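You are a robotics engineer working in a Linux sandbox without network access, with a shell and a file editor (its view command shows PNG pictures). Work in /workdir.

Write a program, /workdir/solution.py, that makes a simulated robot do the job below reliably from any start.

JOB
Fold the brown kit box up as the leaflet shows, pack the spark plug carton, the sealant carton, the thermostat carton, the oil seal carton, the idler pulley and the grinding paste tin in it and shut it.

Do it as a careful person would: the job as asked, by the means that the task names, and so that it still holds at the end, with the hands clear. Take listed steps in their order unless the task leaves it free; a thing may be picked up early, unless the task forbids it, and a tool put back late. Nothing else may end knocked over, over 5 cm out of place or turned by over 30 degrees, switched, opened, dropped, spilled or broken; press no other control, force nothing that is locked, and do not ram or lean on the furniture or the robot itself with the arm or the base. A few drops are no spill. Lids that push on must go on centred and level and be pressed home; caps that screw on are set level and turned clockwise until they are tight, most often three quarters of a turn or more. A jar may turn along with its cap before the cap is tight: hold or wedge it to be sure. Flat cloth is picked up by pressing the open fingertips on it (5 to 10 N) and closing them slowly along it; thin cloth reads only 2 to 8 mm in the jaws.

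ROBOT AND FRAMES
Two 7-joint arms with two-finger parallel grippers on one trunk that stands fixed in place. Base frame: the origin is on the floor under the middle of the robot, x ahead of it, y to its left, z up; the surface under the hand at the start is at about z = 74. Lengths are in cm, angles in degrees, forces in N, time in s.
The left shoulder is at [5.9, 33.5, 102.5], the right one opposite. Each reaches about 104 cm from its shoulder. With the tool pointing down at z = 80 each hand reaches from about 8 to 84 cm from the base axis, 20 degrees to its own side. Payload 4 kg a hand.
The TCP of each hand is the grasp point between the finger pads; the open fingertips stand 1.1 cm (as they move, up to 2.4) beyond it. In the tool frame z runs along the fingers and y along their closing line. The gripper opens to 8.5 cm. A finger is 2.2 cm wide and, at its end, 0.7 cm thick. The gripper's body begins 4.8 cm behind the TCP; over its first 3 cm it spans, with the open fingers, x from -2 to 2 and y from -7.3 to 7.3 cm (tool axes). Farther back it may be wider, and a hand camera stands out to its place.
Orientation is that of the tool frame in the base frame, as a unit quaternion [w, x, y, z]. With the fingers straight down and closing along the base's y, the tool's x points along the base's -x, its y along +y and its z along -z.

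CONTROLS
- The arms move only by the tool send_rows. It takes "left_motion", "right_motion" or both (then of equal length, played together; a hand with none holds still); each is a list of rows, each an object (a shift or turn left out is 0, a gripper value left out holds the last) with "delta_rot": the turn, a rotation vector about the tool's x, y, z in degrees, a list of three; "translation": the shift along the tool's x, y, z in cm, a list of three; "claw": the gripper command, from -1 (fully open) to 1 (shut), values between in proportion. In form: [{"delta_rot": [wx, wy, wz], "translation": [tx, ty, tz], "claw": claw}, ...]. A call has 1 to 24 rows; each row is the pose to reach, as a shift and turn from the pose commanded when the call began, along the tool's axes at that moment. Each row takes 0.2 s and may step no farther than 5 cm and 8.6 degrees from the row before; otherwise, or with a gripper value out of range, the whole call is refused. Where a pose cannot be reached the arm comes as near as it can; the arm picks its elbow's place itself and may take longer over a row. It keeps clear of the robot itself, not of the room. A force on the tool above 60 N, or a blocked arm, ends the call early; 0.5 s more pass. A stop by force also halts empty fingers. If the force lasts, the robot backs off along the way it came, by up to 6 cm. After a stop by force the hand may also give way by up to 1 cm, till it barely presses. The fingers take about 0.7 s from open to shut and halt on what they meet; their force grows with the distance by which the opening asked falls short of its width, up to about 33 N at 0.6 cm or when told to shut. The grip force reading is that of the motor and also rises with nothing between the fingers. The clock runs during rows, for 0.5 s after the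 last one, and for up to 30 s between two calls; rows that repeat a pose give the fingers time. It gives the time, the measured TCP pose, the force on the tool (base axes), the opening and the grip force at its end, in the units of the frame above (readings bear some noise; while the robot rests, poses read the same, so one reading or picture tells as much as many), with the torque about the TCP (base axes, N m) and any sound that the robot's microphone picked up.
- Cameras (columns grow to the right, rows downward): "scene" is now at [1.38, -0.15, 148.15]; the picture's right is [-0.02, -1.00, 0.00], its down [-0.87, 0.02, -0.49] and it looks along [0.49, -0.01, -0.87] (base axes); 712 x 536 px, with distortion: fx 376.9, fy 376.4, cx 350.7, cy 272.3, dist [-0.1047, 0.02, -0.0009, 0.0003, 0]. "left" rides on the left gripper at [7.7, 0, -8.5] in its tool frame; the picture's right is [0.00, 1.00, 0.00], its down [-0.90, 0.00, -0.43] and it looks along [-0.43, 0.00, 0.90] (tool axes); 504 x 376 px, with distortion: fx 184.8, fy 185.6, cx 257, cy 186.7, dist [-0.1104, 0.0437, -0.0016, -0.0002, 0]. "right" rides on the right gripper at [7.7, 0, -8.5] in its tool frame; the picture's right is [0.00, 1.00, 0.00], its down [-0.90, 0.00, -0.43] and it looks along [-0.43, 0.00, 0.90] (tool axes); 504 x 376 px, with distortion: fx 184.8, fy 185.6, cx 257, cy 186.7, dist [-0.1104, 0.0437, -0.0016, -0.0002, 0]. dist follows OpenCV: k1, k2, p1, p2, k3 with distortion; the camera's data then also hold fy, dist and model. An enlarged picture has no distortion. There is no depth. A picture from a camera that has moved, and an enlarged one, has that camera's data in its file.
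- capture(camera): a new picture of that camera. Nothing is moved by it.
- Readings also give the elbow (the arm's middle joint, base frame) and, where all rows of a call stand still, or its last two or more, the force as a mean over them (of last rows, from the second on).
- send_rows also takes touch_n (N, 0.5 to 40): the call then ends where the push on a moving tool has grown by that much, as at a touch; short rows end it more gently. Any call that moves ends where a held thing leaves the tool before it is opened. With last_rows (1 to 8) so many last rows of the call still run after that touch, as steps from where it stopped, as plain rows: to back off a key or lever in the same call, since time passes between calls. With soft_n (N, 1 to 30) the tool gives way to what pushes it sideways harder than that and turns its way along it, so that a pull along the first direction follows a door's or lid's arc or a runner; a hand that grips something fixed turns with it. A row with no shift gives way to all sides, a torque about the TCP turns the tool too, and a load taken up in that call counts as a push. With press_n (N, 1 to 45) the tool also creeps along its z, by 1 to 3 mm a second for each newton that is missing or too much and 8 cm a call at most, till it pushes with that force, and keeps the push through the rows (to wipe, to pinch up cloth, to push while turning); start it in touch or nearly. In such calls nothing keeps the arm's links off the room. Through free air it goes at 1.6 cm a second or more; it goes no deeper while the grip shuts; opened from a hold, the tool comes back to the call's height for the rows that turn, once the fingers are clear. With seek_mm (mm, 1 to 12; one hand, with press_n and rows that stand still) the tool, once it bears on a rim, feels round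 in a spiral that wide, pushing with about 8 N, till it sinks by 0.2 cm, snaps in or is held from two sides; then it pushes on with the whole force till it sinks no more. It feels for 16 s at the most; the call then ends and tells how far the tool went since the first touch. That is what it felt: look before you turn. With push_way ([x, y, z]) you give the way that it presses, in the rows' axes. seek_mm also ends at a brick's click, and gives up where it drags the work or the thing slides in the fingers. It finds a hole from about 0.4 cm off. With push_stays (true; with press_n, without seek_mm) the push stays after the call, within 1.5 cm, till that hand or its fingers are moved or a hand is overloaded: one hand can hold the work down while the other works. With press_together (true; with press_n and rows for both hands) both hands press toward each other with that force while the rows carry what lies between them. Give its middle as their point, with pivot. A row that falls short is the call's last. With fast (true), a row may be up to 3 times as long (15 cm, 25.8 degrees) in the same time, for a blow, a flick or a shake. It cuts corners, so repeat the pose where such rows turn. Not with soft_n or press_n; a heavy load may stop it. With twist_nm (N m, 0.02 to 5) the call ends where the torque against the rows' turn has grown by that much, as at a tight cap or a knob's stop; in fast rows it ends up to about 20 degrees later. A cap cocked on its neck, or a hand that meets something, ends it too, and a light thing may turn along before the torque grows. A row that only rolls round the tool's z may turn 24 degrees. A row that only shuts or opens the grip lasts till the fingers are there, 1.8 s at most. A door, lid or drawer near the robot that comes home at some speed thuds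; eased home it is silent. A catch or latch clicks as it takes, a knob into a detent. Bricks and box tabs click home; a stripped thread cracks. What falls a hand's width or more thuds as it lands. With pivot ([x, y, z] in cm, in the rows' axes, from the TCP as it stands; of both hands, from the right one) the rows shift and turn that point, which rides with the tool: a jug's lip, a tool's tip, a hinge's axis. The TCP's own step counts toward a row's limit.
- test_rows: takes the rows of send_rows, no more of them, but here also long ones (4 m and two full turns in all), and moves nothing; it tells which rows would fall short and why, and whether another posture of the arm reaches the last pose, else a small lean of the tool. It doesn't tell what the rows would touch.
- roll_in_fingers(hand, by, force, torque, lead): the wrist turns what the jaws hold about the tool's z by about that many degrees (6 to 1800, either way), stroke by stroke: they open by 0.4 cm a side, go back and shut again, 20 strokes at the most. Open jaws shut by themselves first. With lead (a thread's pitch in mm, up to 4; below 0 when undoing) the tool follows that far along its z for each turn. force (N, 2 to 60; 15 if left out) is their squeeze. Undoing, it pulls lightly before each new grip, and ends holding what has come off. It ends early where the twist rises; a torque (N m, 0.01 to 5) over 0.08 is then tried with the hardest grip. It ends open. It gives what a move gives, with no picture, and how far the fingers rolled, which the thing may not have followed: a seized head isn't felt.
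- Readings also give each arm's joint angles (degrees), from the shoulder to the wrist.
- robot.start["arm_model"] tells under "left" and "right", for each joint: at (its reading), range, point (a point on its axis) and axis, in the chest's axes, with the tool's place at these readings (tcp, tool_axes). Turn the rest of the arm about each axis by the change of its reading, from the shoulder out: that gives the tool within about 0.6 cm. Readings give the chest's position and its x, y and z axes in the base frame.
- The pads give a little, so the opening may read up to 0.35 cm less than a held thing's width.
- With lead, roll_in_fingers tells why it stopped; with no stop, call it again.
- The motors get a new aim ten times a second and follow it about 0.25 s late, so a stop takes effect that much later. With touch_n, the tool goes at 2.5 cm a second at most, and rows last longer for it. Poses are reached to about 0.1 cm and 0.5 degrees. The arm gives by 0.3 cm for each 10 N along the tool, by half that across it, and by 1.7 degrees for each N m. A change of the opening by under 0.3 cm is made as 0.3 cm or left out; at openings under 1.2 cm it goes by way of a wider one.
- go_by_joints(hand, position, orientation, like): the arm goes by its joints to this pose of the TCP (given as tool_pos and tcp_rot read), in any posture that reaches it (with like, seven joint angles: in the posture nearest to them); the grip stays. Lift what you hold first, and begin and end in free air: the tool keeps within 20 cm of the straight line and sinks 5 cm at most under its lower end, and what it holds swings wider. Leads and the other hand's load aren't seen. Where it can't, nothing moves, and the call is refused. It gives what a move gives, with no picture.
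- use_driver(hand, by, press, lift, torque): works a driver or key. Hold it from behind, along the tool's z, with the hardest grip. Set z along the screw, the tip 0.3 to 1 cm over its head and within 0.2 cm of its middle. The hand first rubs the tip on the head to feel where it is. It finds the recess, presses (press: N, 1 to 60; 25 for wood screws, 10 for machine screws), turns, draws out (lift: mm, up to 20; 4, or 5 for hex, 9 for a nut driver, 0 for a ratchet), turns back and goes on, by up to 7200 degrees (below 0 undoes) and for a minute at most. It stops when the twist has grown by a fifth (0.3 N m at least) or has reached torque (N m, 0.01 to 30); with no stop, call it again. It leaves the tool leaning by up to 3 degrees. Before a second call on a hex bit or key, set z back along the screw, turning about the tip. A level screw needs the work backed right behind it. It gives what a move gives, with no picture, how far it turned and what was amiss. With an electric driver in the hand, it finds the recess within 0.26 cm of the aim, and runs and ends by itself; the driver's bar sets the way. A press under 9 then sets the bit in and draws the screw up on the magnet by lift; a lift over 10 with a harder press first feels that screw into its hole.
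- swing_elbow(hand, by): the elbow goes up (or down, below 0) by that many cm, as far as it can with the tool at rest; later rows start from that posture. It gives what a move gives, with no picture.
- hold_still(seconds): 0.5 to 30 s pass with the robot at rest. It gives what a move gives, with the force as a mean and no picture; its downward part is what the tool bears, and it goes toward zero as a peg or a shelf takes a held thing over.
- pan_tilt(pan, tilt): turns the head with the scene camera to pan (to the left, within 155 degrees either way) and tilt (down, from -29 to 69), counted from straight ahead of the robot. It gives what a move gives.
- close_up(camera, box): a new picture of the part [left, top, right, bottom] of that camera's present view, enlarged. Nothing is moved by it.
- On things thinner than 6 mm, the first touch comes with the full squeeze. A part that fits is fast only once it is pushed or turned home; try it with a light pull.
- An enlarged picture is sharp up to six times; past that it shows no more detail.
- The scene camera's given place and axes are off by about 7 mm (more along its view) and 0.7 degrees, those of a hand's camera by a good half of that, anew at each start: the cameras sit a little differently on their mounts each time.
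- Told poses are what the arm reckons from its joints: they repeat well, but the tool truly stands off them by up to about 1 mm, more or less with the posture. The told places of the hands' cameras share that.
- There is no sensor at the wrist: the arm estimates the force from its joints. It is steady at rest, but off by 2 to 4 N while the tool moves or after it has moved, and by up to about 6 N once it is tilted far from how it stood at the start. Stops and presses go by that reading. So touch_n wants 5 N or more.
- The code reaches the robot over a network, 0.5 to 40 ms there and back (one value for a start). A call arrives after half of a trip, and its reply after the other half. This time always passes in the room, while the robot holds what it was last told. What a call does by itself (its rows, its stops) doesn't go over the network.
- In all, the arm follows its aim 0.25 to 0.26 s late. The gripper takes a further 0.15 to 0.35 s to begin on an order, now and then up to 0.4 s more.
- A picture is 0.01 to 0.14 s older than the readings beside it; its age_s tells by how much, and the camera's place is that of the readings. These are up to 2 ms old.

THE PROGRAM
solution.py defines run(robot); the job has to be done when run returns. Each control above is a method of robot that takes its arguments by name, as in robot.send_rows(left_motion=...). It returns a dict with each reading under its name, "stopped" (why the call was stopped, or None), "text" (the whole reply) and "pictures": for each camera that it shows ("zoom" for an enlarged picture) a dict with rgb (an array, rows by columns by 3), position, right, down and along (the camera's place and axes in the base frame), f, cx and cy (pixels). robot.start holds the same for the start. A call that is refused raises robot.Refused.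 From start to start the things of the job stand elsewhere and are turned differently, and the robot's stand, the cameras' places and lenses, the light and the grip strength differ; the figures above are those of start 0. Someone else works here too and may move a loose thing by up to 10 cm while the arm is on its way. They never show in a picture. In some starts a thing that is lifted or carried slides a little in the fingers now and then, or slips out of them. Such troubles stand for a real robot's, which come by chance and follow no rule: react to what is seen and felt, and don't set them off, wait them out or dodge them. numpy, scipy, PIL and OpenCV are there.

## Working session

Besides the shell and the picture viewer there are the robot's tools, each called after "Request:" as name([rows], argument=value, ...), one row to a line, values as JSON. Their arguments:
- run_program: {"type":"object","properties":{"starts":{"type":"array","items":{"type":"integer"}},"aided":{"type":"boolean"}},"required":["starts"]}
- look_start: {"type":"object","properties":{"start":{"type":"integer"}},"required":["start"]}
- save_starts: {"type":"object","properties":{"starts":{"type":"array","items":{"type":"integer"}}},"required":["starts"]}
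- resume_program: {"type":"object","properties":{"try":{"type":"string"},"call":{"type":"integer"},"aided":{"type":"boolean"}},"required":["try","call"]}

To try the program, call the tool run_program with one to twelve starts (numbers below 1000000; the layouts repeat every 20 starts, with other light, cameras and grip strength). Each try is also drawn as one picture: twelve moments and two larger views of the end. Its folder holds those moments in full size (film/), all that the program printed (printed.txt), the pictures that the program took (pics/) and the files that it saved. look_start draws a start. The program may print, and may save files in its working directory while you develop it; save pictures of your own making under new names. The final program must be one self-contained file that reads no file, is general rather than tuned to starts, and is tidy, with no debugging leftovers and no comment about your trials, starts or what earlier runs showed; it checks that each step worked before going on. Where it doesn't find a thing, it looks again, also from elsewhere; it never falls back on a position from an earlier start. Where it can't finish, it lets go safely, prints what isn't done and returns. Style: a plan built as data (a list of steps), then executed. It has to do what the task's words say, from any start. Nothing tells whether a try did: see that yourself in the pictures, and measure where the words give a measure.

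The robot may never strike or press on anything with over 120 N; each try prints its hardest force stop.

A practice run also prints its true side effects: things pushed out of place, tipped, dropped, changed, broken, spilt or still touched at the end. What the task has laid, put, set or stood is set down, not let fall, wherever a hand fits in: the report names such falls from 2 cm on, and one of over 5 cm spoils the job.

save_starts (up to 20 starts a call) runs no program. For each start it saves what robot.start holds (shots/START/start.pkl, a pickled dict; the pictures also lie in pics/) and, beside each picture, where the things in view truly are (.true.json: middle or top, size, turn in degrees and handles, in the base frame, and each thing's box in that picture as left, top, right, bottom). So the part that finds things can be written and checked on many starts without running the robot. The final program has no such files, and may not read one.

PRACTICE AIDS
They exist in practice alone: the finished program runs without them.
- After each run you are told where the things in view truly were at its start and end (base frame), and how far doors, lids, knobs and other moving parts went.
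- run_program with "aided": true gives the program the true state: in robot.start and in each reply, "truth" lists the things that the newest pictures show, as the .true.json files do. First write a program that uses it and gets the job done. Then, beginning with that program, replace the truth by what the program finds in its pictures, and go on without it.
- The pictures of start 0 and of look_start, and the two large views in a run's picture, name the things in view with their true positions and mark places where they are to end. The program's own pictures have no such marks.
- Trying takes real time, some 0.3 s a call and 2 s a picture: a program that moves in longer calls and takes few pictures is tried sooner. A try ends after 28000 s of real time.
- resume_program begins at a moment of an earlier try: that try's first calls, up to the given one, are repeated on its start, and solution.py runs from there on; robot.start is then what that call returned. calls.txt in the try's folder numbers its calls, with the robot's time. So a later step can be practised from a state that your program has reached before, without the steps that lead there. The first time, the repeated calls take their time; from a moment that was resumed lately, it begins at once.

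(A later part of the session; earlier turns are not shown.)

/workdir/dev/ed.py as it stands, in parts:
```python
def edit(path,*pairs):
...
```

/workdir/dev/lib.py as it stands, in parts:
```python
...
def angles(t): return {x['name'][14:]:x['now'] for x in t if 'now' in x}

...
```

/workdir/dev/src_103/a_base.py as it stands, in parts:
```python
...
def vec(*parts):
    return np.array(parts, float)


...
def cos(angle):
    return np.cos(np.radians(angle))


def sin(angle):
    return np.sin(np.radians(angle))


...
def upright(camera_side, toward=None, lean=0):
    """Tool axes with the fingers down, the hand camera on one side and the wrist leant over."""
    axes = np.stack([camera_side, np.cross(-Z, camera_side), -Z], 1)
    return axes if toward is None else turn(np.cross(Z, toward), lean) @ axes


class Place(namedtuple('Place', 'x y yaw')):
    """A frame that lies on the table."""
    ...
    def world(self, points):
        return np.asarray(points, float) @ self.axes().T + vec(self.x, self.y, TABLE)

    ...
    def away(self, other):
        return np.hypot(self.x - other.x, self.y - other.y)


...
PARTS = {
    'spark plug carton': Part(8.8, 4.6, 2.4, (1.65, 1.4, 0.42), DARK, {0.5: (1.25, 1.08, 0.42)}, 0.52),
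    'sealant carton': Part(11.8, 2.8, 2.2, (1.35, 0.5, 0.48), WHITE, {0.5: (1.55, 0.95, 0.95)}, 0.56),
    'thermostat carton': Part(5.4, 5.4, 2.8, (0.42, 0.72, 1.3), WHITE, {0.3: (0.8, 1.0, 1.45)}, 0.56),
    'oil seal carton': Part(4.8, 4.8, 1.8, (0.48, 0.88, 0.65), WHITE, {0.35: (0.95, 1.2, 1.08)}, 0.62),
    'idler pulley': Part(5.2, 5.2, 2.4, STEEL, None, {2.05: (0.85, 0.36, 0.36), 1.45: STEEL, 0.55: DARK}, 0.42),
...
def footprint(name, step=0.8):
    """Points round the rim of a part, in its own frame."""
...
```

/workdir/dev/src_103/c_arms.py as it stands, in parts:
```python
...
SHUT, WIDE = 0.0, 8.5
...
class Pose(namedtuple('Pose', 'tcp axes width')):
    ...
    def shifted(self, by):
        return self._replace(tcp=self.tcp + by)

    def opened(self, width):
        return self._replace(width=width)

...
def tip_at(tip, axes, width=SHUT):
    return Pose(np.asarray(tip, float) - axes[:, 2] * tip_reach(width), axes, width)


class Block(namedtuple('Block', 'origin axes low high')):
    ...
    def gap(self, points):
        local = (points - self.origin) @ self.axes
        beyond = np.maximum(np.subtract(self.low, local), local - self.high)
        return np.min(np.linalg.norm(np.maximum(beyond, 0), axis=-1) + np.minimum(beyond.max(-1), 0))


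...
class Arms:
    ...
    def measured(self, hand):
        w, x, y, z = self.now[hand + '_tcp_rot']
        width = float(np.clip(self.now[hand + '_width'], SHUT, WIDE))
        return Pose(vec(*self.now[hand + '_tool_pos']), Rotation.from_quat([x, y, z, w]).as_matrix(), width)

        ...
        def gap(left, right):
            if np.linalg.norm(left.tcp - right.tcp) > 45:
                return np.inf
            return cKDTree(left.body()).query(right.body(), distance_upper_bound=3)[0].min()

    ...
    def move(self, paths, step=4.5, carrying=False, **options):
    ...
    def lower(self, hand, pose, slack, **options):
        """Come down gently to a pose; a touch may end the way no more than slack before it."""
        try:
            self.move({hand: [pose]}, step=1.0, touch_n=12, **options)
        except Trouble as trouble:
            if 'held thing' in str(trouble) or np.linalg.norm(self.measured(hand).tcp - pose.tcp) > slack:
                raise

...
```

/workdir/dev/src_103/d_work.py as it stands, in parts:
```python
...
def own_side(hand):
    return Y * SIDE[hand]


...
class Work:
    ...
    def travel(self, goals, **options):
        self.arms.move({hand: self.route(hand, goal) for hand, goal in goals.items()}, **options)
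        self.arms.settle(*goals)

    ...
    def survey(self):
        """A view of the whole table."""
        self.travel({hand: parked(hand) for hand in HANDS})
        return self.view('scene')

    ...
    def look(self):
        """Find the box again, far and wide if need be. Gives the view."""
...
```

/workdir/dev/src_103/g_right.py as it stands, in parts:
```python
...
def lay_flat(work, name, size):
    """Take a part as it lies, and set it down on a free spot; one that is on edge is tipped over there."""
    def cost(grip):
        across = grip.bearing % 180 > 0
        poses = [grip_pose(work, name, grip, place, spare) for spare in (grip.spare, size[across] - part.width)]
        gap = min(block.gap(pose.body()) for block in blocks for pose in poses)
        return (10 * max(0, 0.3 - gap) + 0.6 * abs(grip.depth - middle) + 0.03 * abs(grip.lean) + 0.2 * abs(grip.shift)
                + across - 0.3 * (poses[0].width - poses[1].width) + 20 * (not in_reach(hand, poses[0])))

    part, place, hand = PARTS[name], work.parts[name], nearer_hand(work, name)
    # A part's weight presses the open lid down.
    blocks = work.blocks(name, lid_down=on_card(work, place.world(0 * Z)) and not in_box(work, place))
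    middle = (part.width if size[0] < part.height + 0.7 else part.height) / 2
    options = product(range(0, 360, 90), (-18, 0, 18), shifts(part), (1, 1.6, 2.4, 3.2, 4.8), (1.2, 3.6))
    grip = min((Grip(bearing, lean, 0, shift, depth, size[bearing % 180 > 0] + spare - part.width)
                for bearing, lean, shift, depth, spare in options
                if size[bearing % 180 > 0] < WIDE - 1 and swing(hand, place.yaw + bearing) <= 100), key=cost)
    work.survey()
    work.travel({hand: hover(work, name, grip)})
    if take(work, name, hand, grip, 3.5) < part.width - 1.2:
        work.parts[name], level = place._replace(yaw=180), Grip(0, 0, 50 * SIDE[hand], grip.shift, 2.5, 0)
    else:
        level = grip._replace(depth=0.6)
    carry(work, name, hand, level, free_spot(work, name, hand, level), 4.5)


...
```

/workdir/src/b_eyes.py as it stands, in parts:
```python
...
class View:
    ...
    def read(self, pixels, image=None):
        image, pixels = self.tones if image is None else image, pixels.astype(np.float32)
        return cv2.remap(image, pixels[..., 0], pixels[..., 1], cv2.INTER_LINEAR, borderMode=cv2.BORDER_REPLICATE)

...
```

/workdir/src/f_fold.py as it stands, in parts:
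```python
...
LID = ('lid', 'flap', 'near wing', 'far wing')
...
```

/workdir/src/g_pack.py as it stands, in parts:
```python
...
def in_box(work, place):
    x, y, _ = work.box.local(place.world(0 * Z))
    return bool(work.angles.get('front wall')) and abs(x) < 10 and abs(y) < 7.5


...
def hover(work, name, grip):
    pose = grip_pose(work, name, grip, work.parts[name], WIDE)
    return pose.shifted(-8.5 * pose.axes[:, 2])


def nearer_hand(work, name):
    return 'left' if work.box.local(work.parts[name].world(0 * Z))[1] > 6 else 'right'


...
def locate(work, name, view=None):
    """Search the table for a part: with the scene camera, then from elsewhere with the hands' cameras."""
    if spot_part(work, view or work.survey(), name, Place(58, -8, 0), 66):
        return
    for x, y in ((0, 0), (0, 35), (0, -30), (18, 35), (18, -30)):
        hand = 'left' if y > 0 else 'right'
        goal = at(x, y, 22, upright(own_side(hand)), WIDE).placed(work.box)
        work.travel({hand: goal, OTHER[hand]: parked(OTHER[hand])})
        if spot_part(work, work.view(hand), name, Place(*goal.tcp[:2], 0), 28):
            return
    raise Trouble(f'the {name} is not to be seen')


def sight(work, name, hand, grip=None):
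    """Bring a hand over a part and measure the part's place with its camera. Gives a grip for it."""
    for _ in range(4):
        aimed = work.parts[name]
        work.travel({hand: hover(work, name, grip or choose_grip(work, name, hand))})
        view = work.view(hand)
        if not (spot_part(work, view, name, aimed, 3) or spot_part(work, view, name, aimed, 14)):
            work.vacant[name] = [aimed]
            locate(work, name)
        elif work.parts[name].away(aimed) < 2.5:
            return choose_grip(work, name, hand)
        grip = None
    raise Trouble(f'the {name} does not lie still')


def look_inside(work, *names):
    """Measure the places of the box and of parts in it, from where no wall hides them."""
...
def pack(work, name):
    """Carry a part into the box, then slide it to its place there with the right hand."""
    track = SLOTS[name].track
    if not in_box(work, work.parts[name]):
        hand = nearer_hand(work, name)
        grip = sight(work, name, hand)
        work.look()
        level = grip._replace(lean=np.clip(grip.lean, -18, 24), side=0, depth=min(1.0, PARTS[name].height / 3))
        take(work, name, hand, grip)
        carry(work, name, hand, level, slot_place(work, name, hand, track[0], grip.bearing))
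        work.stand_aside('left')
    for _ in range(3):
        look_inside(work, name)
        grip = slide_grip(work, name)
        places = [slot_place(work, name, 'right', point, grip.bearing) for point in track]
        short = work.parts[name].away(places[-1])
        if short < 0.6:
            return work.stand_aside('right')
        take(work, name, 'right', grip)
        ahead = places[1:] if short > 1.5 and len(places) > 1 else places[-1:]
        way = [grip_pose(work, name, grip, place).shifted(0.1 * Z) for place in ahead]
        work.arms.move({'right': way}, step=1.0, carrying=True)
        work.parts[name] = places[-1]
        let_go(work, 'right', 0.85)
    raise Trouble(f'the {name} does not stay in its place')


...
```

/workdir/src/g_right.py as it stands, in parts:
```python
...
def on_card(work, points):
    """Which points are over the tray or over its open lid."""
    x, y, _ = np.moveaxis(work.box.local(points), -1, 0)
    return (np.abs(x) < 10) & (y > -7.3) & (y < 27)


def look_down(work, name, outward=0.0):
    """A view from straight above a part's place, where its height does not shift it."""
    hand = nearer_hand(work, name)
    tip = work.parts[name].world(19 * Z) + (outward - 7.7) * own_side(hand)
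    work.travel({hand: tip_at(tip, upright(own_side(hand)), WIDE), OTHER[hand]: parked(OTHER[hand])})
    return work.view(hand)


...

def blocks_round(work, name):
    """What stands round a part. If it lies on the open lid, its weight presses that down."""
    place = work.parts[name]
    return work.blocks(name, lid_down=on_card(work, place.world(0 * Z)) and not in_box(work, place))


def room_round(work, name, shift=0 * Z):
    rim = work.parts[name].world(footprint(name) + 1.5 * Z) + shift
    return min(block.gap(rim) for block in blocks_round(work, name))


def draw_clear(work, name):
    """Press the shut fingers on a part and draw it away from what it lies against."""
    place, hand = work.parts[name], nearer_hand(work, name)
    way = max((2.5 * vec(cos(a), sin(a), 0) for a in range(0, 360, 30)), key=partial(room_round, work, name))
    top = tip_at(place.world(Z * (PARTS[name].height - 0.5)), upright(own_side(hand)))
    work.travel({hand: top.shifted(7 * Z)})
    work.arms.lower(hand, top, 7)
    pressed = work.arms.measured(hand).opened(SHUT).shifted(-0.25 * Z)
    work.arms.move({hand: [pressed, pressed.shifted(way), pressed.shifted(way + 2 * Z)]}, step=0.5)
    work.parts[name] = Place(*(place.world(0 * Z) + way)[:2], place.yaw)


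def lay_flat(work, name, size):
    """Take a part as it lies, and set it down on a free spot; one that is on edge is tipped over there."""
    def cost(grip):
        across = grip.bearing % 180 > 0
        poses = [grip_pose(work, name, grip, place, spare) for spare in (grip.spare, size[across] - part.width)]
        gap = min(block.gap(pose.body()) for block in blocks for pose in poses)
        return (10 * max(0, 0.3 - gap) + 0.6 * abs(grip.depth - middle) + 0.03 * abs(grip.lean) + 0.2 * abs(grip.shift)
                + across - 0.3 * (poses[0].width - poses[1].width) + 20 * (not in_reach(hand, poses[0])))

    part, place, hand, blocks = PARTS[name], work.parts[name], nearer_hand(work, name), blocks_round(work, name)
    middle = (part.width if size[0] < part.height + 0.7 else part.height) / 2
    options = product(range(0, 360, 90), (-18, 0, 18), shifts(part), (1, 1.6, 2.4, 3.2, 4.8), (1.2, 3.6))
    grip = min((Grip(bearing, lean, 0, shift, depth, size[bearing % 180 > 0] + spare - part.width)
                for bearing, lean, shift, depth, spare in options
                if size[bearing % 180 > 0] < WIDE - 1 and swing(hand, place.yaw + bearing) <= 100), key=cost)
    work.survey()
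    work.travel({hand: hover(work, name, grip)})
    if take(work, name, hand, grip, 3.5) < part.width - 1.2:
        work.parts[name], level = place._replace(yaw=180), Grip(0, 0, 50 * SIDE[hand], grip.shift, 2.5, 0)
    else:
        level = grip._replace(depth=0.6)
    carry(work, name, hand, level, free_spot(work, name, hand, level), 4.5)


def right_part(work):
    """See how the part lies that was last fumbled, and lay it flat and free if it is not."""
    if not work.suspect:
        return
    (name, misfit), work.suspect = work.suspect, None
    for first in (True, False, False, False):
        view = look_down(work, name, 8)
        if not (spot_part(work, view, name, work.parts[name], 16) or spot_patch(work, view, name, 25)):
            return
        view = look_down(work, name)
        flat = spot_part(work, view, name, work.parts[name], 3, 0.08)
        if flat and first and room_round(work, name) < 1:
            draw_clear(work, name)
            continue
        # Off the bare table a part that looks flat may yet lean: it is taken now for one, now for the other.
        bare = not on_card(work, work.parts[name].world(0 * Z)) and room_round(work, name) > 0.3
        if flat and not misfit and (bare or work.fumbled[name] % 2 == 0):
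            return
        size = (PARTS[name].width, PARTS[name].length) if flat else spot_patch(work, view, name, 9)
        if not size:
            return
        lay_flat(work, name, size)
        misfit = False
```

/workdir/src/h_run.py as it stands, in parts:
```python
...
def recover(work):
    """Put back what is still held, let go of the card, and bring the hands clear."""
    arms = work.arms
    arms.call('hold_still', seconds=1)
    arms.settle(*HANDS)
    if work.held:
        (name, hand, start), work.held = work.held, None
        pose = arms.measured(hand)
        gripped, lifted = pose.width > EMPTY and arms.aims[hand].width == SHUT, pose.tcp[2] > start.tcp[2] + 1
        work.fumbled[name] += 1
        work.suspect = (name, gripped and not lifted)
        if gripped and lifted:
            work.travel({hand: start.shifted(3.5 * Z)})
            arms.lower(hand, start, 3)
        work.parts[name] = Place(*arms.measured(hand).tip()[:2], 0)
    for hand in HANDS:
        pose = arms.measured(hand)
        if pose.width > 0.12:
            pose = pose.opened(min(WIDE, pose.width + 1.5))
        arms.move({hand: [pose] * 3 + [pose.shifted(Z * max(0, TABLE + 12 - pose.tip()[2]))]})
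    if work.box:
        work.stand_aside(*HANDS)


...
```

View /tmp/a.png

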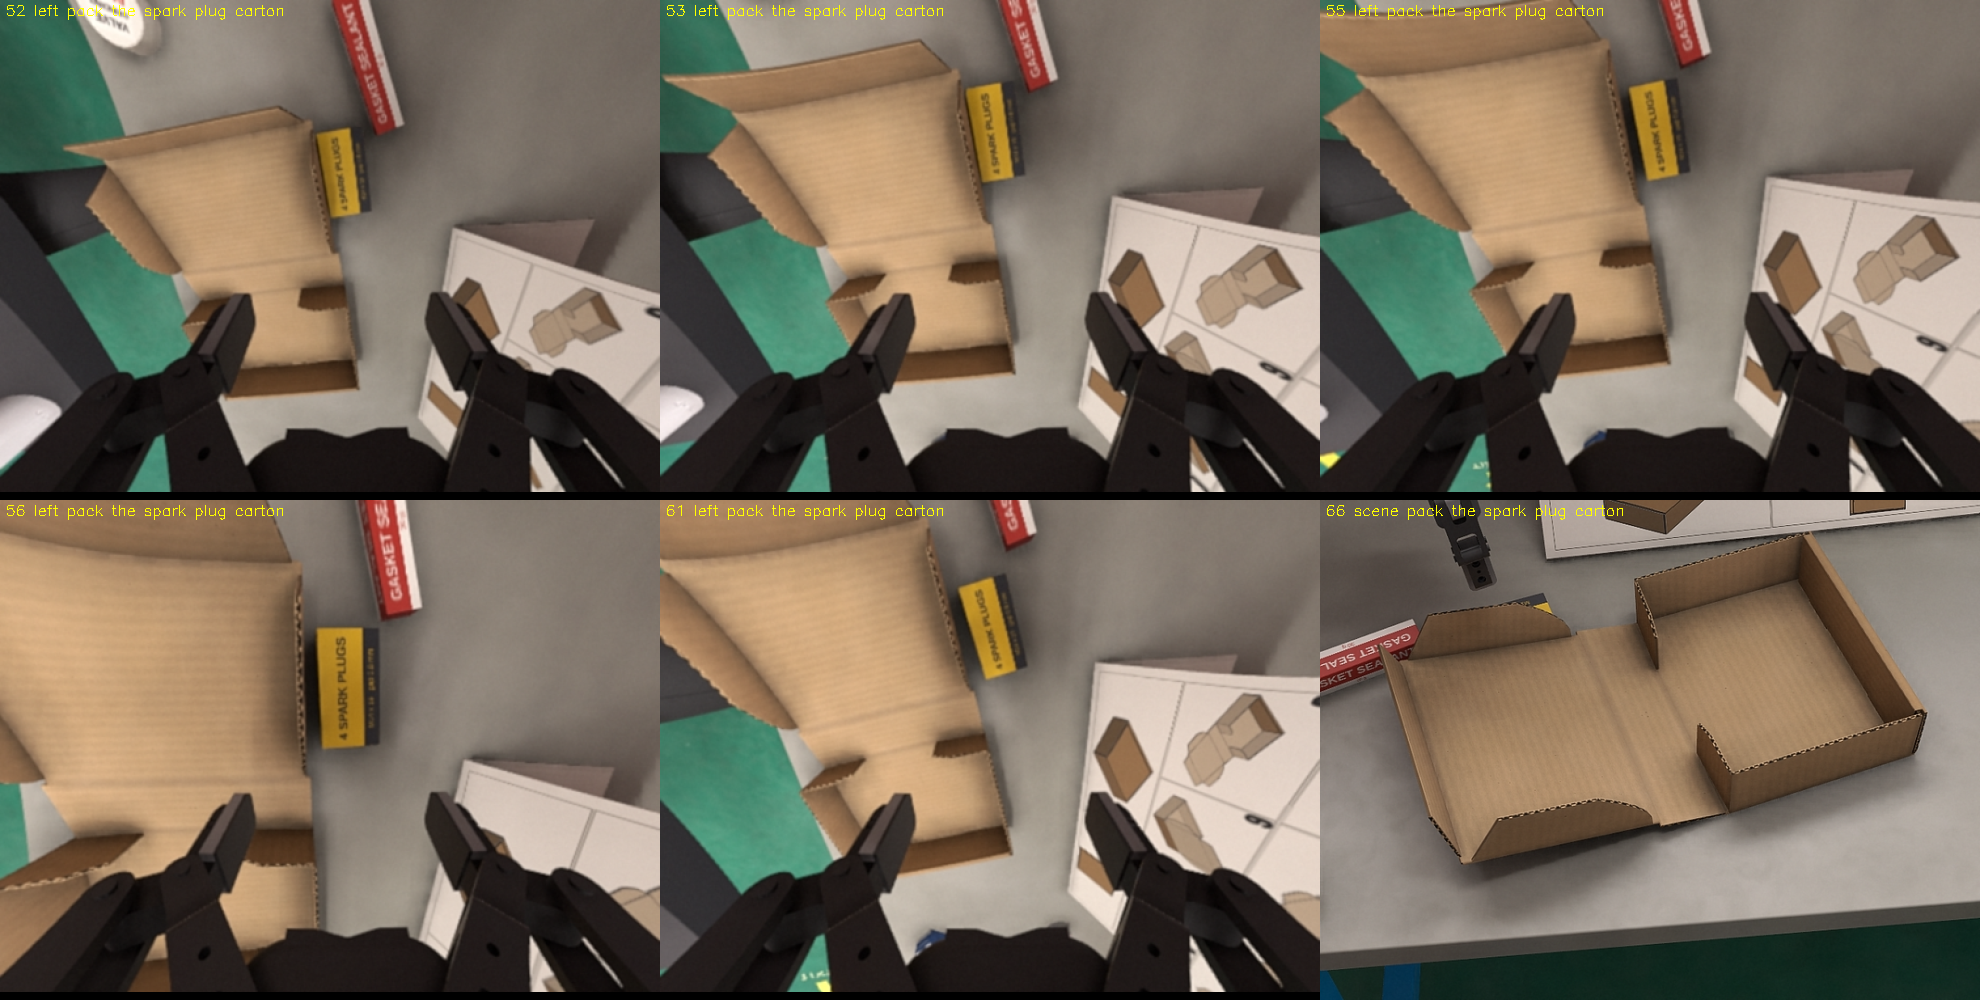

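```bash
cd /workdir; python3 - <<'E'
exec(open('dev/ed.py').read())
edit('src/g_pack.py',
('''    for _ in range(4):
        aimed = work.parts[name]
''','''    work.suspect = (name, True)
    for _ in range(4):
        aimed = work.parts[name]
'''),
('''        elif work.parts[name].away(aimed) < 2.5:
''','''        elif work.parts[name].away(aimed) < 2.5:
            work.suspect = None
'''),
('''    for _ in range(3):
        look_inside(work, name)
''','''    for tolerance in (0.6, 0.6, 1.0):
        look_inside(work, name)
'''),
('if short < 0.6:','if short < tolerance:'))
edit('src/h_run.py',('''        work.fumbled[name] += 1
''',''))
edit('src/g_right.py',
(('def blocks_round','def lay_flat'),'''def room_round(work, name, shift=0 * Z):
    """How far a part, shifted by so much, is from all else. The open lid counts as pressed down."""
    rim = work.parts[name].world(footprint(name) + 1.5 * Z) + shift
    return min(block.gap(rim) for block in work.blocks(name, lid_down=True))


def draw_clear(work, name):
    """Press the shut fingers on a part and draw it away from what it lies against, if there is room."""
    place, hand = work.parts[name], nearer_hand(work, name)
    ways = [length * vec(cos(a), sin(a), 0) for length, a in product((2, 4), range(0, 360, 30))]
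    way = max(ways, key=partial(room_round, work, name))
    if room_round(work, name) > 1.5 or room_round(work, name, way) < 1.5:
        return False
    top = tip_at(place.world(Z * (PARTS[name].height - 0.5)), upright(own_side(hand)))
    work.travel({hand: top.shifted(7 * Z)})
    work.arms.lower(hand, top, 7)
    pressed = work.arms.measured(hand).opened(SHUT).shifted(-0.25 * Z)
    work.arms.move({hand: [pressed, pressed.shifted(way), pressed.shifted(way + 2 * Z)]}, step=0.5)
    work.parts[name] = Place(*(place.world(0 * Z) + way)[:2], place.yaw)
    return True


'''),
('''    part, place, hand, blocks = PARTS[name], work.parts[name], nearer_hand(work, name), blocks_round(work, name)
''','''    part, place, hand = PARTS[name], work.parts[name], nearer_hand(work, name)
    # A part's weight presses the open lid down.
    blocks = work.blocks(name, lid_down=on_card(work, place.world(footprint(name))).any() and not in_box(work, place))
'''),
('''    work.survey()
    work.travel({hand: hover(work, name, grip)})
''','''    work.travel({hand: hover(work, name, grip)})
'''),
('''    for first in (True, False, False, False):
        view = look_down(work, name, 8)
''','''    work.fumbled[name] += 1
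    for turn_number in range(5):
        work.survey()
        work.look()
        view = look_down(work, name, 8)
'''),
('''        if flat and first and room_round(work, name) < 1:
            draw_clear(work, name)
            continue
''','''        if flat and turn_number < 2 and draw_clear(work, name):
            continue
'''))
edit('src/g_right.py',('turn_number in','count in'),('turn_number <','count <'))
E
cat src/g_right.py | tail -32; awk 'length>120' src/*.py; python3 dev/mk.py "save=1,slip={'spa':[22],'sea':[22],'idl':[-12]}"
```

```text
    if take(work, name, hand, grip, 3.5) < part.width - 1.2:
        work.parts[name], level = place._replace(yaw=180), Grip(0, 0, 50 * SIDE[hand], grip.shift, 2.5, 0)
    else:
        level = grip._replace(depth=0.6)
    carry(work, name, hand, level, free_spot(work, name, hand, level), 4.5)


def right_part(work):
    """See how the part lies that was last fumbled, and lay it flat and free if it is not."""
    if not work.suspect:
        return
    (name, misfit), work.suspect = work.suspect, None
    work.fumbled[name] += 1
    for count in range(5):
        work.survey()
        work.look()
        view = look_down(work, name, 8)
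        if not (spot_part(work, view, name, work.parts[name], 16) or spot_patch(work, view, name, 25)):
            return
        view = look_down(work, name)
        flat = spot_part(work, view, name, work.parts[name], 3, 0.08)
        if flat and count < 2 and draw_clear(work, name):
            continue
        # Off the bare table a part that looks flat may yet lean: it is taken now for one, now for the other.
        bare = not on_card(work, work.parts[name].world(0 * Z)) and room_round(work, name) > 0.3
        if flat and not misfit and (bare or work.fumbled[name] % 2 == 0):
            return
        size = (PARTS[name].width, PARTS[name].length) if flat else spot_patch(work, view, name, 9)
        if not size:
            return
        lay_flat(work, name, size)
        misfit = False
```

```bash
cd /workdir; python3 - <<'E'
exec(open('dev/ed.py').read())
edit('src/g_right.py',
('''    work.fumbled[name] += 1
''','''    work.fumbled[name] += 1
    if work.angles.get('back wall'):
        work.loose.update(LID)
'''))
E
python3 dev/mk.py "save=1,slip={'spa':[22],'sea':[22],'idl':[-12]}"
```

```text
(no output)
```

Request:
run_program(starts=[324,326,329,330,331,332], aided=true)

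```text
start 324: the program ran to its end; ended at 1099 s after 562 calls; force stops 0; side effects: none; picture: runs/105_start324/film.png
truly, at the start (base frame, cm): brown kit box middle [52.6, -18.4, 74.1], turned -24.0 degrees; spark plug carton middle [41.2, 30.6, 75.2], turned -8.0 degrees; brown kit box inside top [52.7, -18.2, 74.3], turned -24.0 degrees; sealant carton middle [67.9, 24.8, 75.1], turned 10.0 degrees; thermostat carton middle [37.0, -36.9, 75.4], turned 75.0 degrees; oil seal carton middle [36.8, -50.5, 74.9], turned 4.0 degrees; idler pulley middle [57.4, -42.1, 75.2], turned 60.0 degrees; grinding paste tin middle [41.6, 8.5, 75.2], turned -104.0 degrees; brown kit box left lid wing middle [50.3, 6.2, 74.1], turned to 0.0 degrees (shut 90.0, open 0.0); brown kit box left back ear middle [44.9, -3.1, 74.1], turned to 0.0 degrees (shut 90.0, open 0.0); brown kit box inner wall middle [45.7, -33.6, 74.1], turned to -0.0 degrees (shut 90.0, open 0.0); brown kit box wall top middle [46.9, -31.0, 74.1], turned to -0.0 degrees (shut 90.0, open 0.0); brown kit box lid middle [61.3, 0.8, 74.1], turned to 0.0 degrees (shut 90.0, open 0.0); brown kit box back wall middle [57.1, -8.5, 74.1], turned to -0.0 degrees (shut 90.0, open 0.0); brown kit box front wall middle [48.1, -28.2, 74.1], turned to -0.0 degrees (shut 90.0, open 0.0); brown kit box left side middle [40.5, -12.9, 74.1], turned to 0.0 degrees (shut 90.0, open 0.0)
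truly, at the end (base frame, cm): brown kit box middle [56.6, -10.9, 74.1], turned 2.0 degrees; brown kit box wall top middle [56.8, -18.8, 79.5], turned to 81.8 degrees (shut 90.0, open 0.0); brown kit box front wall middle [56.8, -19.1, 76.8], turned to 89.5 degrees (shut 90.0, open 0.0); brown kit box inner wall middle [56.8, -18.4, 76.9], turned to 97.4 degrees (shut 90.0, open 0.0); brown kit box lid flap middle [56.8, -17.9, 76.9], turned to 86.2 degrees (shut 90.0, open 0.0); brown kit box left front ear middle [49.1, -19.0, 76.8], turned to 89.6 degrees (shut 90.0, open 0.0); brown kit box lid middle [56.6, -10.2, 79.3], turned to 93.6 degrees (shut 90.0, open 0.0); brown kit box left lid wing middle [46.5, -10.8, 77.2], turned to 91.3 degrees (shut 90.0, open 0.0); brown kit box left side middle [45.9, -11.2, 76.8], turned to 89.5 degrees (shut 90.0, open 0.0); brown kit box right lid wing middle [66.7, -10.2, 77.2], turned to 93.7 degrees (shut 90.0, open 0.0); brown kit box back wall middle [56.4, -2.7, 76.8], turned to 87.7 degrees (shut 90.0, open 0.0); brown kit box right side middle [67.3, -10.6, 76.8], turned to 89.5 degrees (shut 90.0, open 0.0); brown kit box left back ear middle [48.6, -3.3, 76.8], turned to 89.7 degrees (shut 90.0, open 0.0); leaflet middle [88.6, -13.3, 87.3], turned -105.0 degrees; short boot middle [48.7, -70.2, 74.9], turned -180.0 degrees
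truly, parts that move: brown kit box left lid wing turns from 90 (shut) to 0 (open) degrees: 0 at the start, 0 to 161.7 on the way, 91.3 at the end; brown kit box left back ear turns from 90 (shut) to 0 (open) degrees: 0 at the start, -77.1 to 159.9 on the way, 89.7 at the end; brown kit box inner wall turns from 90 (shut) to 0 (open) degrees: -0 at the start, -0 to 128.7 on the way, 97.4 at the end; brown kit box wall top turns from 90 (shut) to 0 (open) degrees: -0 at the start, -0.5 to 82.2 on the way, 81.8 at the end; brown kit box lid turns from 90 (shut) to 0 (open) degrees: 0 at the start, -8.6 to 93.6 on the way, 93.6 at the end; brown kit box back wall turns from 90 (shut) to 0 (open) degrees: -0 at the start, -0.1 to 90.5 on the way, 87.7 at the end; brown kit box front wall turns from 90 (shut) to 0 (open) degrees: -0 at the start, -0.1 to 90.5 on the way, 89.5 at the end; brown kit box left side turns from 90 (shut) to 0 (open) degrees: 0 at the start, 0 to 160.7 on the way, 89.5 at the end
clear the way: the fingers hold 0.0 cm, which is not the thermostat carton
pack the spark plug carton: the held thing left the tool (injected)
pack the sealant carton: the held thing left the tool (injected)
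pack the idler pulley: the held thing left the tool (injected)
pack the idler pulley: stopped in row 5 (right hand): the held thing left the tool; the commanded pose is now the measured one

start 326: the program ran to its end; ended at 937 s after 473 calls; force stops 0; side effects: none; picture: runs/105_start326/film.png
truly, at the start (base frame, cm): brown kit box middle [56.6, -18.4, 74.1], turned 8.0 degrees; spark plug carton middle [78.9, 15.0, 75.2], turned 132.0 degrees; brown kit box inside top [56.6, -18.2, 74.3], turned 8.0 degrees; sealant carton middle [68.6, 20.7, 75.1], turned 109.0 degrees; thermostat carton middle [55.4, -50.5, 75.4], turned -131.0 degrees; oil seal carton middle [53.6, -59.8, 74.9], turned 144.0 degrees; idler pulley middle [82.5, -51.2, 75.2], turned -98.0 degrees; grinding paste tin middle [49.2, 21.5, 75.2], turned 164.0 degrees; brown kit box lid flap middle [52.5, 12.3, 74.1], turned to 0.0 degrees (shut 90.0, open 0.0); brown kit box lid middle [53.8, 2.6, 74.1], turned to 0.0 degrees (shut 90.0, open 0.0); brown kit box right lid wing middle [65.9, 4.5, 74.1], turned to 0.0 degrees (shut 90.0, open 0.0); brown kit box left lid wing middle [41.6, 1.3, 74.1], turned to 0.0 degrees (shut 90.0, open 0.0); brown kit box back wall middle [55.2, -7.6, 74.1], turned to -0.0 degrees (shut 90.0, open 0.0); brown kit box left front ear middle [44.8, -30.8, 74.1], turned to -0.0 degrees (shut 90.0, open 0.0); brown kit box right back ear middle [68.4, -5.9, 74.1], turned to 0.0 degrees (shut 90.0, open 0.0); brown kit box inner wall middle [58.8, -35.0, 74.1], turned to -0.0 degrees (shut 90.0, open 0.0)
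truly, at the end (base frame, cm): brown kit box middle [57.3, -12.9, 74.1], turned 3.0 degrees; brown kit box wall top middle [57.6, -20.8, 79.5], turned to 82.3 degrees (shut 90.0, open 0.0); brown kit box front wall middle [57.7, -21.1, 76.8], turned to 89.5 degrees (shut 90.0, open 0.0); brown kit box inner wall middle [57.6, -20.4, 76.9], turned to 96.9 degrees (shut 90.0, open 0.0); brown kit box lid flap middle [57.6, -20.0, 76.9], turned to 88.6 degrees (shut 90.0, open 0.0); brown kit box left front ear middle [49.9, -21.1, 76.8], turned to 89.6 degrees (shut 90.0, open 0.0); brown kit box lid middle [57.3, -12.4, 79.3], turned to 91.6 degrees (shut 90.0, open 0.0); brown kit box right lid wing middle [67.2, -12.2, 77.3], turned to 96.5 degrees (shut 90.0, open 0.0); brown kit box left lid wing middle [47.1, -13.1, 77.2], turned to 91.8 degrees (shut 90.0, open 0.0); brown kit box right side middle [68.0, -12.4, 76.8], turned to 89.4 degrees (shut 90.0, open 0.0); brown kit box left side middle [46.6, -13.4, 76.8], turned to 89.4 degrees (shut 90.0, open 0.0); brown kit box back wall middle [56.9, -4.7, 76.8], turned to 89.6 degrees (shut 90.0, open 0.0); brown kit box left back ear middle [49.2, -5.4, 76.8], turned to 89.6 degrees (shut 90.0, open 0.0); leaflet middle [91.1, -15.5, 87.3], turned -87.0 degrees
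truly, parts that move: brown kit box lid flap turns from 90 (shut) to 0 (open) degrees: 0 at the start, -1.2 to 117 on the way, 88.6 at the end; brown kit box lid turns from 90 (shut) to 0 (open) degrees: 0 at the start, -5 to 91.6 on the way, 91.6 at the end; brown kit box right lid wing turns from 90 (shut) to 0 (open) degrees: 0 at the start, 0 to 164.8 on the way, 96.5 at the end; brown kit box left lid wing turns from 90 (shut) to 0 (open) degrees: 0 at the start, 0 to 162.5 on the way, 91.8 at the end; brown kit box back wall turns from 90 (shut) to 0 (open) degrees: -0 at the start, -0.1 to 90.5 on the way, 89.6 at the end; brown kit box left front ear turns from 90 (shut) to 0 (open) degrees: -0 at the start, -78.4 to 159.1 on the way, 89.6 at the end; brown kit box right back ear turns from 90 (shut) to 0 (open) degrees: 0 at the start, -72.6 to 157.6 on the way, 87.1 at the end; brown kit box inner wall turns from 90 (shut) to 0 (open) degrees: -0 at the start, -0 to 129.2 on the way, 96.9 at the end
clear the way: stopped in row 4 (left hand): the force on the tool changed by as much as was asked; the commanded pose now lies on the row's line, as far along as the tool got
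pack the spark plug carton: the held thing left the tool (injected)
pack the sealant carton: the held thing left the tool (injected)
pack the idler pulley: the held thing left the tool (injected)
see that the far wing still stands: the far wing stands at 77 degrees

start 329: the program ran to its end; ended at 1064 s after 540 calls; force stops 0; side effects: none; picture: runs/105_start329/film.png
truly, at the start (base frame, cm): brown kit box middle [58.5, -17.3, 74.1], turned 14.0 degrees; spark plug carton middle [50.8, 20.8, 75.2], turned -2.0 degrees; brown kit box inside top [58.4, -17.1, 74.3], turned 14.0 degrees; sealant carton middle [71.3, 21.0, 75.1], turned 82.0 degrees; thermostat carton middle [37.0, -42.3, 75.4], turned -9.0 degrees; oil seal carton middle [46.6, -50.3, 74.9], turned 143.0 degrees; idler pulley middle [62.1, -45.8, 75.2], turned -51.0 degrees; grinding paste tin middle [50.0, 31.2, 75.2], turned 3.0 degrees; brown kit box left front ear middle [48.2, -31.0, 74.1], turned to -0.0 degrees (shut 90.0, open 0.0); brown kit box lid flap middle [50.8, 12.8, 74.1], turned to 0.0 degrees (shut 90.0, open 0.0); brown kit box lid middle [53.2, 3.2, 74.1], turned to 0.0 degrees (shut 90.0, open 0.0); brown kit box left side middle [45.6, -20.6, 74.1], turned to 0.0 degrees (shut 90.0, open 0.0); brown kit box right lid wing middle [65.0, 6.6, 74.1], turned to 0.0 degrees (shut 90.0, open 0.0); brown kit box wall top middle [61.9, -30.6, 74.1], turned to -0.0 degrees (shut 90.0, open 0.0); brown kit box inner wall middle [62.6, -33.5, 74.1], turned to -0.0 degrees (shut 90.0, open 0.0); brown kit box front wall middle [61.2, -27.7, 74.1], turned to -0.0 degrees (shut 90.0, open 0.0)
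truly, at the end (base frame, cm): brown kit box middle [57.6, -13.5, 74.1], turned -7.0 degrees; brown kit box wall top middle [56.6, -21.3, 79.5], turned to 82.3 degrees (shut 90.0, open 0.0); brown kit box lid flap middle [56.7, -20.4, 78.4], turned to 91.1 degrees (shut 90.0, open 0.0); brown kit box front wall middle [56.6, -21.6, 76.8], turned to 89.5 degrees (shut 90.0, open 0.0); brown kit box inner wall middle [56.7, -20.9, 76.9], turned to 96.8 degrees (shut 90.0, open 0.0); brown kit box left front ear middle [48.9, -20.3, 76.9], turned to 89.6 degrees (shut 90.0, open 0.0); brown kit box lid middle [57.7, -12.8, 80.0], turned to 87.8 degrees (shut 90.0, open 0.0); brown kit box left lid wing middle [47.5, -12.0, 78.0], turned to 91.3 degrees (shut 90.0, open 0.0); brown kit box right lid wing middle [67.8, -14.5, 78.0], turned to 88.4 degrees (shut 90.0, open 0.0); brown kit box left side middle [47.0, -12.1, 76.8], turned to 88.9 degrees (shut 90.0, open 0.0); brown kit box right side middle [68.2, -14.8, 76.8], turned to 88.9 degrees (shut 90.0, open 0.0); brown kit box back wall middle [58.6, -5.3, 76.8], turned to 87.9 degrees (shut 90.0, open 0.0); brown kit box left back ear middle [50.8, -4.7, 76.9], turned to 89.5 degrees (shut 90.0, open 0.0); leaflet middle [88.3, -15.8, 87.3], turned -99.0 degrees; short boot middle [48.8, -75.2, 74.9], turned -180.0 degrees
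truly, parts that move: brown kit box left front ear turns from 90 (shut) to 0 (open) degrees: -0 at the start, -77.2 to 158.8 on the way, 89.6 at the end; brown kit box lid flap turns from 90 (shut) to 0 (open) degrees: 0 at the start, -1.5 to 116.5 on the way, 91.1 at the end; brown kit box lid turns from 90 (shut) to 0 (open) degrees: 0 at the start, -9.9 to 87.8 on the way, 87.8 at the end; brown kit box left side turns from 90 (shut) to 0 (open) degrees: 0 at the start, 0 to 160.7 on the way, 88.9 at the end; brown kit box right lid wing turns from 90 (shut) to 0 (open) degrees: 0 at the start, 0 to 159.9 on the way, 88.4 at the end; brown kit box wall top turns from 90 (shut) to 0 (open) degrees: -0 at the start, -0 to 83 on the way, 82.3 at the end; brown kit box inner wall turns from 90 (shut) to 0 (open) degrees: -0 at the start, -0 to 127.5 on the way, 96.8 at the end; brown kit box front wall turns from 90 (shut) to 0 (open) degrees: -0 at the start, -0.1 to 90.5 on the way, 89.5 at the end
pack the spark plug carton: the held thing left the tool (injected)
pack the spark plug carton: stopped in row 9 (left hand): the held thing left the tool; the commanded pose is now the measured one
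pack the sealant carton: the held thing left the tool (injected)
pack the sealant carton: stopped in row 6 (left hand): the held thing left the tool; the commanded pose is now the measured one
pack the idler pulley: the held thing left the tool (injected)

start 330: the program ran to its end; ended at 993 s after 502 calls; force stops 0; side effects: none; picture: runs/105_start330/film.png
truly, at the start (base frame, cm): brown kit box middle [44.5, -7.0, 74.1], turned 7.0 degrees; spark plug carton middle [34.7, 29.8, 75.2], turned 170.0 degrees; brown kit box inside top [44.5, -6.8, 74.3], turned 7.0 degrees; sealant carton middle [60.3, 31.9, 75.1], turned -80.0 degrees; thermostat carton middle [38.7, -40.7, 75.4], turned 18.0 degrees; oil seal carton middle [46.8, -35.6, 74.9], turned 6.0 degrees; idler pulley middle [59.6, -36.3, 75.2], turned -179.0 degrees; grinding paste tin middle [40.4, 40.0, 75.2], turned -179.0 degrees; brown kit box right lid wing middle [54.2, 15.7, 74.1], turned to 0.0 degrees (shut 90.0, open 0.0); brown kit box lid middle [42.1, 14.0, 74.1], turned to 0.0 degrees (shut 90.0, open 0.0); brown kit box lid flap middle [40.9, 23.8, 74.1], turned to 0.0 degrees (shut 90.0, open 0.0); brown kit box inner wall middle [46.4, -23.6, 74.1], turned to -0.0 degrees (shut 90.0, open 0.0); brown kit box wall top middle [46.1, -20.7, 74.1], turned to -0.0 degrees (shut 90.0, open 0.0); brown kit box right back ear middle [56.5, 5.2, 74.1], turned to 0.0 degrees (shut 90.0, open 0.0); brown kit box back wall middle [43.2, 3.8, 74.1], turned to -0.0 degrees (shut 90.0, open 0.0); brown kit box right front ear middle [58.9, -16.1, 74.1], turned to -0.0 degrees (shut 90.0, open 0.0)
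truly, at the end (base frame, cm): brown kit box middle [44.1, -7.7, 74.1], turned 4.0 degrees; brown kit box wall top middle [44.6, -15.6, 79.5], turned to 84.5 degrees (shut 90.0, open 0.0); brown kit box front wall middle [44.7, -15.9, 76.8], turned to 89.5 degrees (shut 90.0, open 0.0); brown kit box inner wall middle [44.6, -15.2, 76.9], turned to 94.7 degrees (shut 90.0, open 0.0); brown kit box lid flap middle [44.6, -14.7, 77.2], turned to 87.3 degrees (shut 90.0, open 0.0); brown kit box left front ear middle [36.9, -16.1, 76.8], turned to 89.6 degrees (shut 90.0, open 0.0); brown kit box lid middle [44.0, -7.0, 79.4], turned to 92.4 degrees (shut 90.0, open 0.0); brown kit box left lid wing middle [33.9, -8.1, 77.4], turned to 91.9 degrees (shut 90.0, open 0.0); brown kit box right lid wing middle [54.1, -6.6, 77.4], turned to 93.0 degrees (shut 90.0, open 0.0); brown kit box left side middle [33.4, -8.5, 76.8], turned to 89.5 degrees (shut 90.0, open 0.0); brown kit box back wall middle [43.5, 0.5, 76.8], turned to 87.6 degrees (shut 90.0, open 0.0); brown kit box right side middle [54.7, -7.0, 76.8], turned to 89.5 degrees (shut 90.0, open 0.0); brown kit box left back ear middle [35.8, -0.5, 76.8], turned to 89.5 degrees (shut 90.0, open 0.0); short boot middle [38.8, -65.2, 74.9], turned -180.0 degrees; leaflet middle [73.5, 2.4, 87.3], turned -91.0 degrees
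truly, parts that move: brown kit box right lid wing turns from 90 (shut) to 0 (open) degrees: 0 at the start, 0 to 164.4 on the way, 93 at the end; brown kit box lid turns from 90 (shut) to 0 (open) degrees: 0 at the start, -9.1 to 92.4 on the way, 92.4 at the end; brown kit box lid flap turns from 90 (shut) to 0 (open) degrees: 0 at the start, -1.8 to 121 on the way, 87.3 at the end; brown kit box inner wall turns from 90 (shut) to 0 (open) degrees: -0 at the start, -0 to 129.8 on the way, 94.7 at the end; brown kit box wall top turns from 90 (shut) to 0 (open) degrees: -0 at the start, -0.7 to 84.8 on the way, 84.5 at the end; brown kit box right back ear turns from 90 (shut) to 0 (open) degrees: 0 at the start, -76.5 to 158.1 on the way, 86.9 at the end; brown kit box back wall turns from 90 (shut) to 0 (open) degrees: -0 at the start, -0.2 to 90.5 on the way, 87.6 at the end; brown kit box right front ear turns from 90 (shut) to 0 (open) degrees: -0 at the start, -76.5 to 158.3 on the way, 89.6 at the end
clear the way: the fingers hold 0.0 cm, which is not the spark plug carton
pack the spark plug carton: the held thing left the tool (injected)
pack the sealant carton: the held thing left the tool (injected)
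pack the sealant carton: the fingers hold 3.3 cm, which is not the sealant carton
pack the sealant carton: the fingers hold 3.3 cm, which is not the sealant carton
pack the sealant carton: the fingers hold 3.2 cm, which is not the sealant carton
pack the sealant carton: the fingers hold 3.2 cm, which is not the sealant carton
pack the idler pulley: the held thing left the tool (injected)

start 331: the program ran to its end; ended at 1057 s after 530 calls; force stops 0; side effects: none; picture: runs/105_start331/film.png
truly, at the start (base frame, cm): brown kit box middle [55.6, -14.3, 74.1], turned 16.0 degrees; spark plug carton middle [46.3, 27.3, 75.2], turned -53.0 degrees; brown kit box inside top [55.6, -14.1, 74.3], turned 16.0 degrees; sealant carton middle [73.1, 21.4, 75.1], turned -67.0 degrees; thermostat carton middle [41.2, -46.2, 75.4], turned -171.0 degrees; oil seal carton middle [55.2, -51.7, 74.9], turned 145.0 degrees; idler pulley middle [38.3, -35.0, 75.2], turned -41.0 degrees; grinding paste tin middle [57.1, 38.4, 75.2], turned -174.0 degrees; brown kit box lid flap middle [47.4, 15.6, 74.1], turned to 0.0 degrees (shut 90.0, open 0.0); brown kit box lid middle [50.0, 6.1, 74.1], turned to 0.0 degrees (shut 90.0, open 0.0); brown kit box left front ear middle [45.7, -28.2, 74.1], turned to -0.0 degrees (shut 90.0, open 0.0); brown kit box left lid wing middle [38.1, 3.1, 74.1], turned to 0.0 degrees (shut 90.0, open 0.0); brown kit box back wall middle [52.7, -3.8, 74.1], turned to -0.0 degrees (shut 90.0, open 0.0); brown kit box left side middle [42.8, -17.8, 74.1], turned to 0.0 degrees (shut 90.0, open 0.0); brown kit box right lid wing middle [61.7, 9.7, 74.1], turned to 0.0 degrees (shut 90.0, open 0.0); brown kit box wall top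 middle [59.3, -27.6, 74.1], turned to -0.0 degrees (shut 90.0, open 0.0)
truly, at the end (base frame, cm): brown kit box middle [53.8, -17.1, 74.1], turned -13.0 degrees; brown kit box wall top middle [52.0, -24.7, 79.5], turned to 83.6 degrees (shut 90.0, open 0.0); brown kit box front wall middle [51.9, -25.0, 76.8], turned to 89.5 degrees (shut 90.0, open 0.0); brown kit box inner wall middle [52.0, -24.3, 76.9], turned to 95.6 degrees (shut 90.0, open 0.0); brown kit box lid flap middle [52.1, -23.9, 77.0], turned to 87.6 degrees (shut 90.0, open 0.0); brown kit box left front ear middle [44.4, -22.9, 76.8], turned to 89.6 degrees (shut 90.0, open 0.0); brown kit box lid middle [53.9, -16.4, 79.3], turned to 92.3 degrees (shut 90.0, open 0.0); brown kit box right lid wing middle [63.8, -19.1, 77.3], turned to 89.2 degrees (shut 90.0, open 0.0); brown kit box left lid wing middle [44.1, -14.4, 77.3], turned to 93.6 degrees (shut 90.0, open 0.0); brown kit box right side middle [64.2, -19.5, 76.8], turned to 89.4 degrees (shut 90.0, open 0.0); brown kit box left side middle [43.4, -14.6, 76.8], turned to 89.4 degrees (shut 90.0, open 0.0); brown kit box back wall middle [55.7, -9.1, 76.8], turned to 88.4 degrees (shut 90.0, open 0.0); brown kit box left back ear middle [48.1, -7.6, 76.8], turned to 89.5 degrees (shut 90.0, open 0.0); short boot middle [48.8, -70.2, 74.9], turned -180.0 degrees; short boot middle [36.8, -73.7, 74.9], turned 0.0 degrees; leaflet middle [85.4, -18.3, 87.3], turned -83.0 degrees
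truly, parts that move: brown kit box lid flap turns from 90 (shut) to 0 (open) degrees: 0 at the start, -1.6 to 117.9 on the way, 87.6 at the end; brown kit box lid turns from 90 (shut) to 0 (open) degrees: 0 at the start, -10 to 92.3 on the way, 92.3 at the end; brown kit box left front ear turns from 90 (shut) to 0 (open) degrees: -0 at the start, -77.2 to 158.7 on the way, 89.6 at the end; brown kit box left lid wing turns from 90 (shut) to 0 (open) degrees: 0 at the start, 0 to 167 on the way, 93.6 at the end; brown kit box back wall turns from 90 (shut) to 0 (open) degrees: -0 at the start, -0.1 to 90.5 on the way, 88.4 at the end; brown kit box left side turns from 90 (shut) to 0 (open) degrees: 0 at the start, 0 to 160.7 on the way, 89.4 at the end; brown kit box right lid wing turns from 90 (shut) to 0 (open) degrees: 0 at the start, 0 to 161.8 on the way, 89.2 at the end; brown kit box wall top turns from 90 (shut) to 0 (open) degrees: -0 at the start, -0 to 85.2 on the way, 83.6 at the end
pack the spark plug carton: the held thing left the tool (injected)
pack the spark plug carton: stopped in row 9 (left hand): the held thing left the tool; the commanded pose is now the measured one
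pack the sealant carton: the held thing left the tool (injected)
pack the idler pulley: the held thing left the tool (injected)
see that the near wing still stands: the near wing stands at 82 degrees

start 332: the program ran to its end; ended at 848 s after 432 calls; force stops 0; side effects: none; picture: runs/105_start332/film.png
truly, at the start (base frame, cm): brown kit box middle [46.7, -7.9, 74.1], turned 18.0 degrees; spark plug carton middle [67.2, 40.7, 75.2], turned 2.0 degrees; brown kit box inside top [46.6, -7.8, 74.3], turned 18.0 degrees; sealant carton middle [39.8, 31.3, 75.1], turned 30.0 degrees; thermostat carton middle [61.3, -35.1, 75.4], turned -148.0 degrees; oil seal carton middle [35.4, -34.8, 74.9], turned -37.0 degrees; idler pulley middle [27.6, -22.5, 75.2], turned 102.0 degrees; grinding paste tin middle [47.4, 40.7, 75.2], turned 56.0 degrees; brown kit box right lid wing middle [51.6, 16.3, 74.1], turned to 0.0 degrees (shut 90.0, open 0.0); brown kit box right back ear middle [56.0, 6.4, 74.1], turned to 0.0 degrees (shut 90.0, open 0.0); brown kit box lid middle [40.1, 12.1, 74.1], turned to 0.0 degrees (shut 90.0, open 0.0); leaflet middle [74.5, 6.3, 87.3], turned -86.0 degrees; brown kit box lid flap middle [37.0, 21.5, 74.1], turned to 0.0 degrees (shut 90.0, open 0.0); brown kit box back wall middle [43.3, 2.3, 74.1], turned to -0.0 degrees (shut 90.0, open 0.0); brown kit box inner wall middle [51.9, -23.9, 74.1], turned to -0.0 degrees (shut 90.0, open 0.0); brown kit box wall top middle [51.0, -21.1, 74.1], turned to -0.0 degrees (shut 90.0, open 0.0)
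truly, at the end (base frame, cm): brown kit box middle [44.5, -12.0, 74.1], turned -1.0 degrees; brown kit box wall top middle [44.3, -19.8, 79.5], turned to 83.1 degrees (shut 90.0, open 0.0); brown kit box front wall middle [44.3, -20.1, 76.8], turned to 89.5 degrees (shut 90.0, open 0.0); brown kit box inner wall middle [44.3, -19.4, 76.9], turned to 96.0 degrees (shut 90.0, open 0.0); brown kit box lid flap middle [44.4, -19.0, 76.7], turned to 86.3 degrees (shut 90.0, open 0.0); brown kit box left front ear middle [36.6, -19.7, 76.8], turned to 89.6 degrees (shut 90.0, open 0.0); brown kit box lid middle [44.5, -11.3, 79.2], turned to 93.6 degrees (shut 90.0, open 0.0); brown kit box left lid wing middle [34.3, -11.4, 77.1], turned to 90.8 degrees (shut 90.0, open 0.0); brown kit box left side middle [33.8, -11.8, 76.8], turned to 89.5 degrees (shut 90.0, open 0.0); brown kit box right lid wing middle [54.6, -11.7, 77.1], turned to 92.0 degrees (shut 90.0, open 0.0); brown kit box right side middle [55.1, -12.1, 76.8], turned to 89.5 degrees (shut 90.0, open 0.0); brown kit box back wall middle [44.6, -3.7, 76.8], turned to 88.3 degrees (shut 90.0, open 0.0); brown kit box left back ear middle [36.8, -4.0, 76.8], turned to 89.5 degrees (shut 90.0, open 0.0); leaflet middle [74.5, 6.3, 87.3], turned -86.0 degrees; short boot middle [43.8, -65.2, 74.9], turned -180.0 degrees; short boot middle [31.8, -68.7, 74.9], turned 0.0 degrees
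truly, parts that move: brown kit box right lid wing turns from 90 (shut) to 0 (open) degrees: 0 at the start, 0 to 162.6 on the way, 92 at the end; brown kit box right back ear turns from 90 (shut) to 0 (open) degrees: 0 at the start, -77.2 to 158.5 on the way, 87.5 at the end; brown kit box lid turns from 90 (shut) to 0 (open) degrees: 0 at the start, -19.8 to 93.6 on the way, 93.6 at the end; brown kit box lid flap turns from 90 (shut) to 0 (open) degrees: 0 at the start, -1.2 to 117.7 on the way, 86.3 at the end; brown kit box back wall turns from 90 (shut) to 0 (open) degrees: -0 at the start, -0.1 to 90.5 on the way, 88.3 at the end; brown kit box inner wall turns from 90 (shut) to 0 (open) degrees: -0 at the start, -0 to 131.7 on the way, 96 at the end; brown kit box wall top turns from 90 (shut) to 0 (open) degrees: -0 at the start, -0.6 to 83.6 on the way, 83.1 at the end; brown kit box front wall turns from 90 (shut) to 0 (open) degrees: -0 at the start, -0.1 to 90.5 on the way, 89.5 at the end
clear the way: the held thing left the tool (injected)
pack the spark plug carton: the held thing left the tool (injected)
pack the sealant carton: the held thing left the tool (injected)
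```

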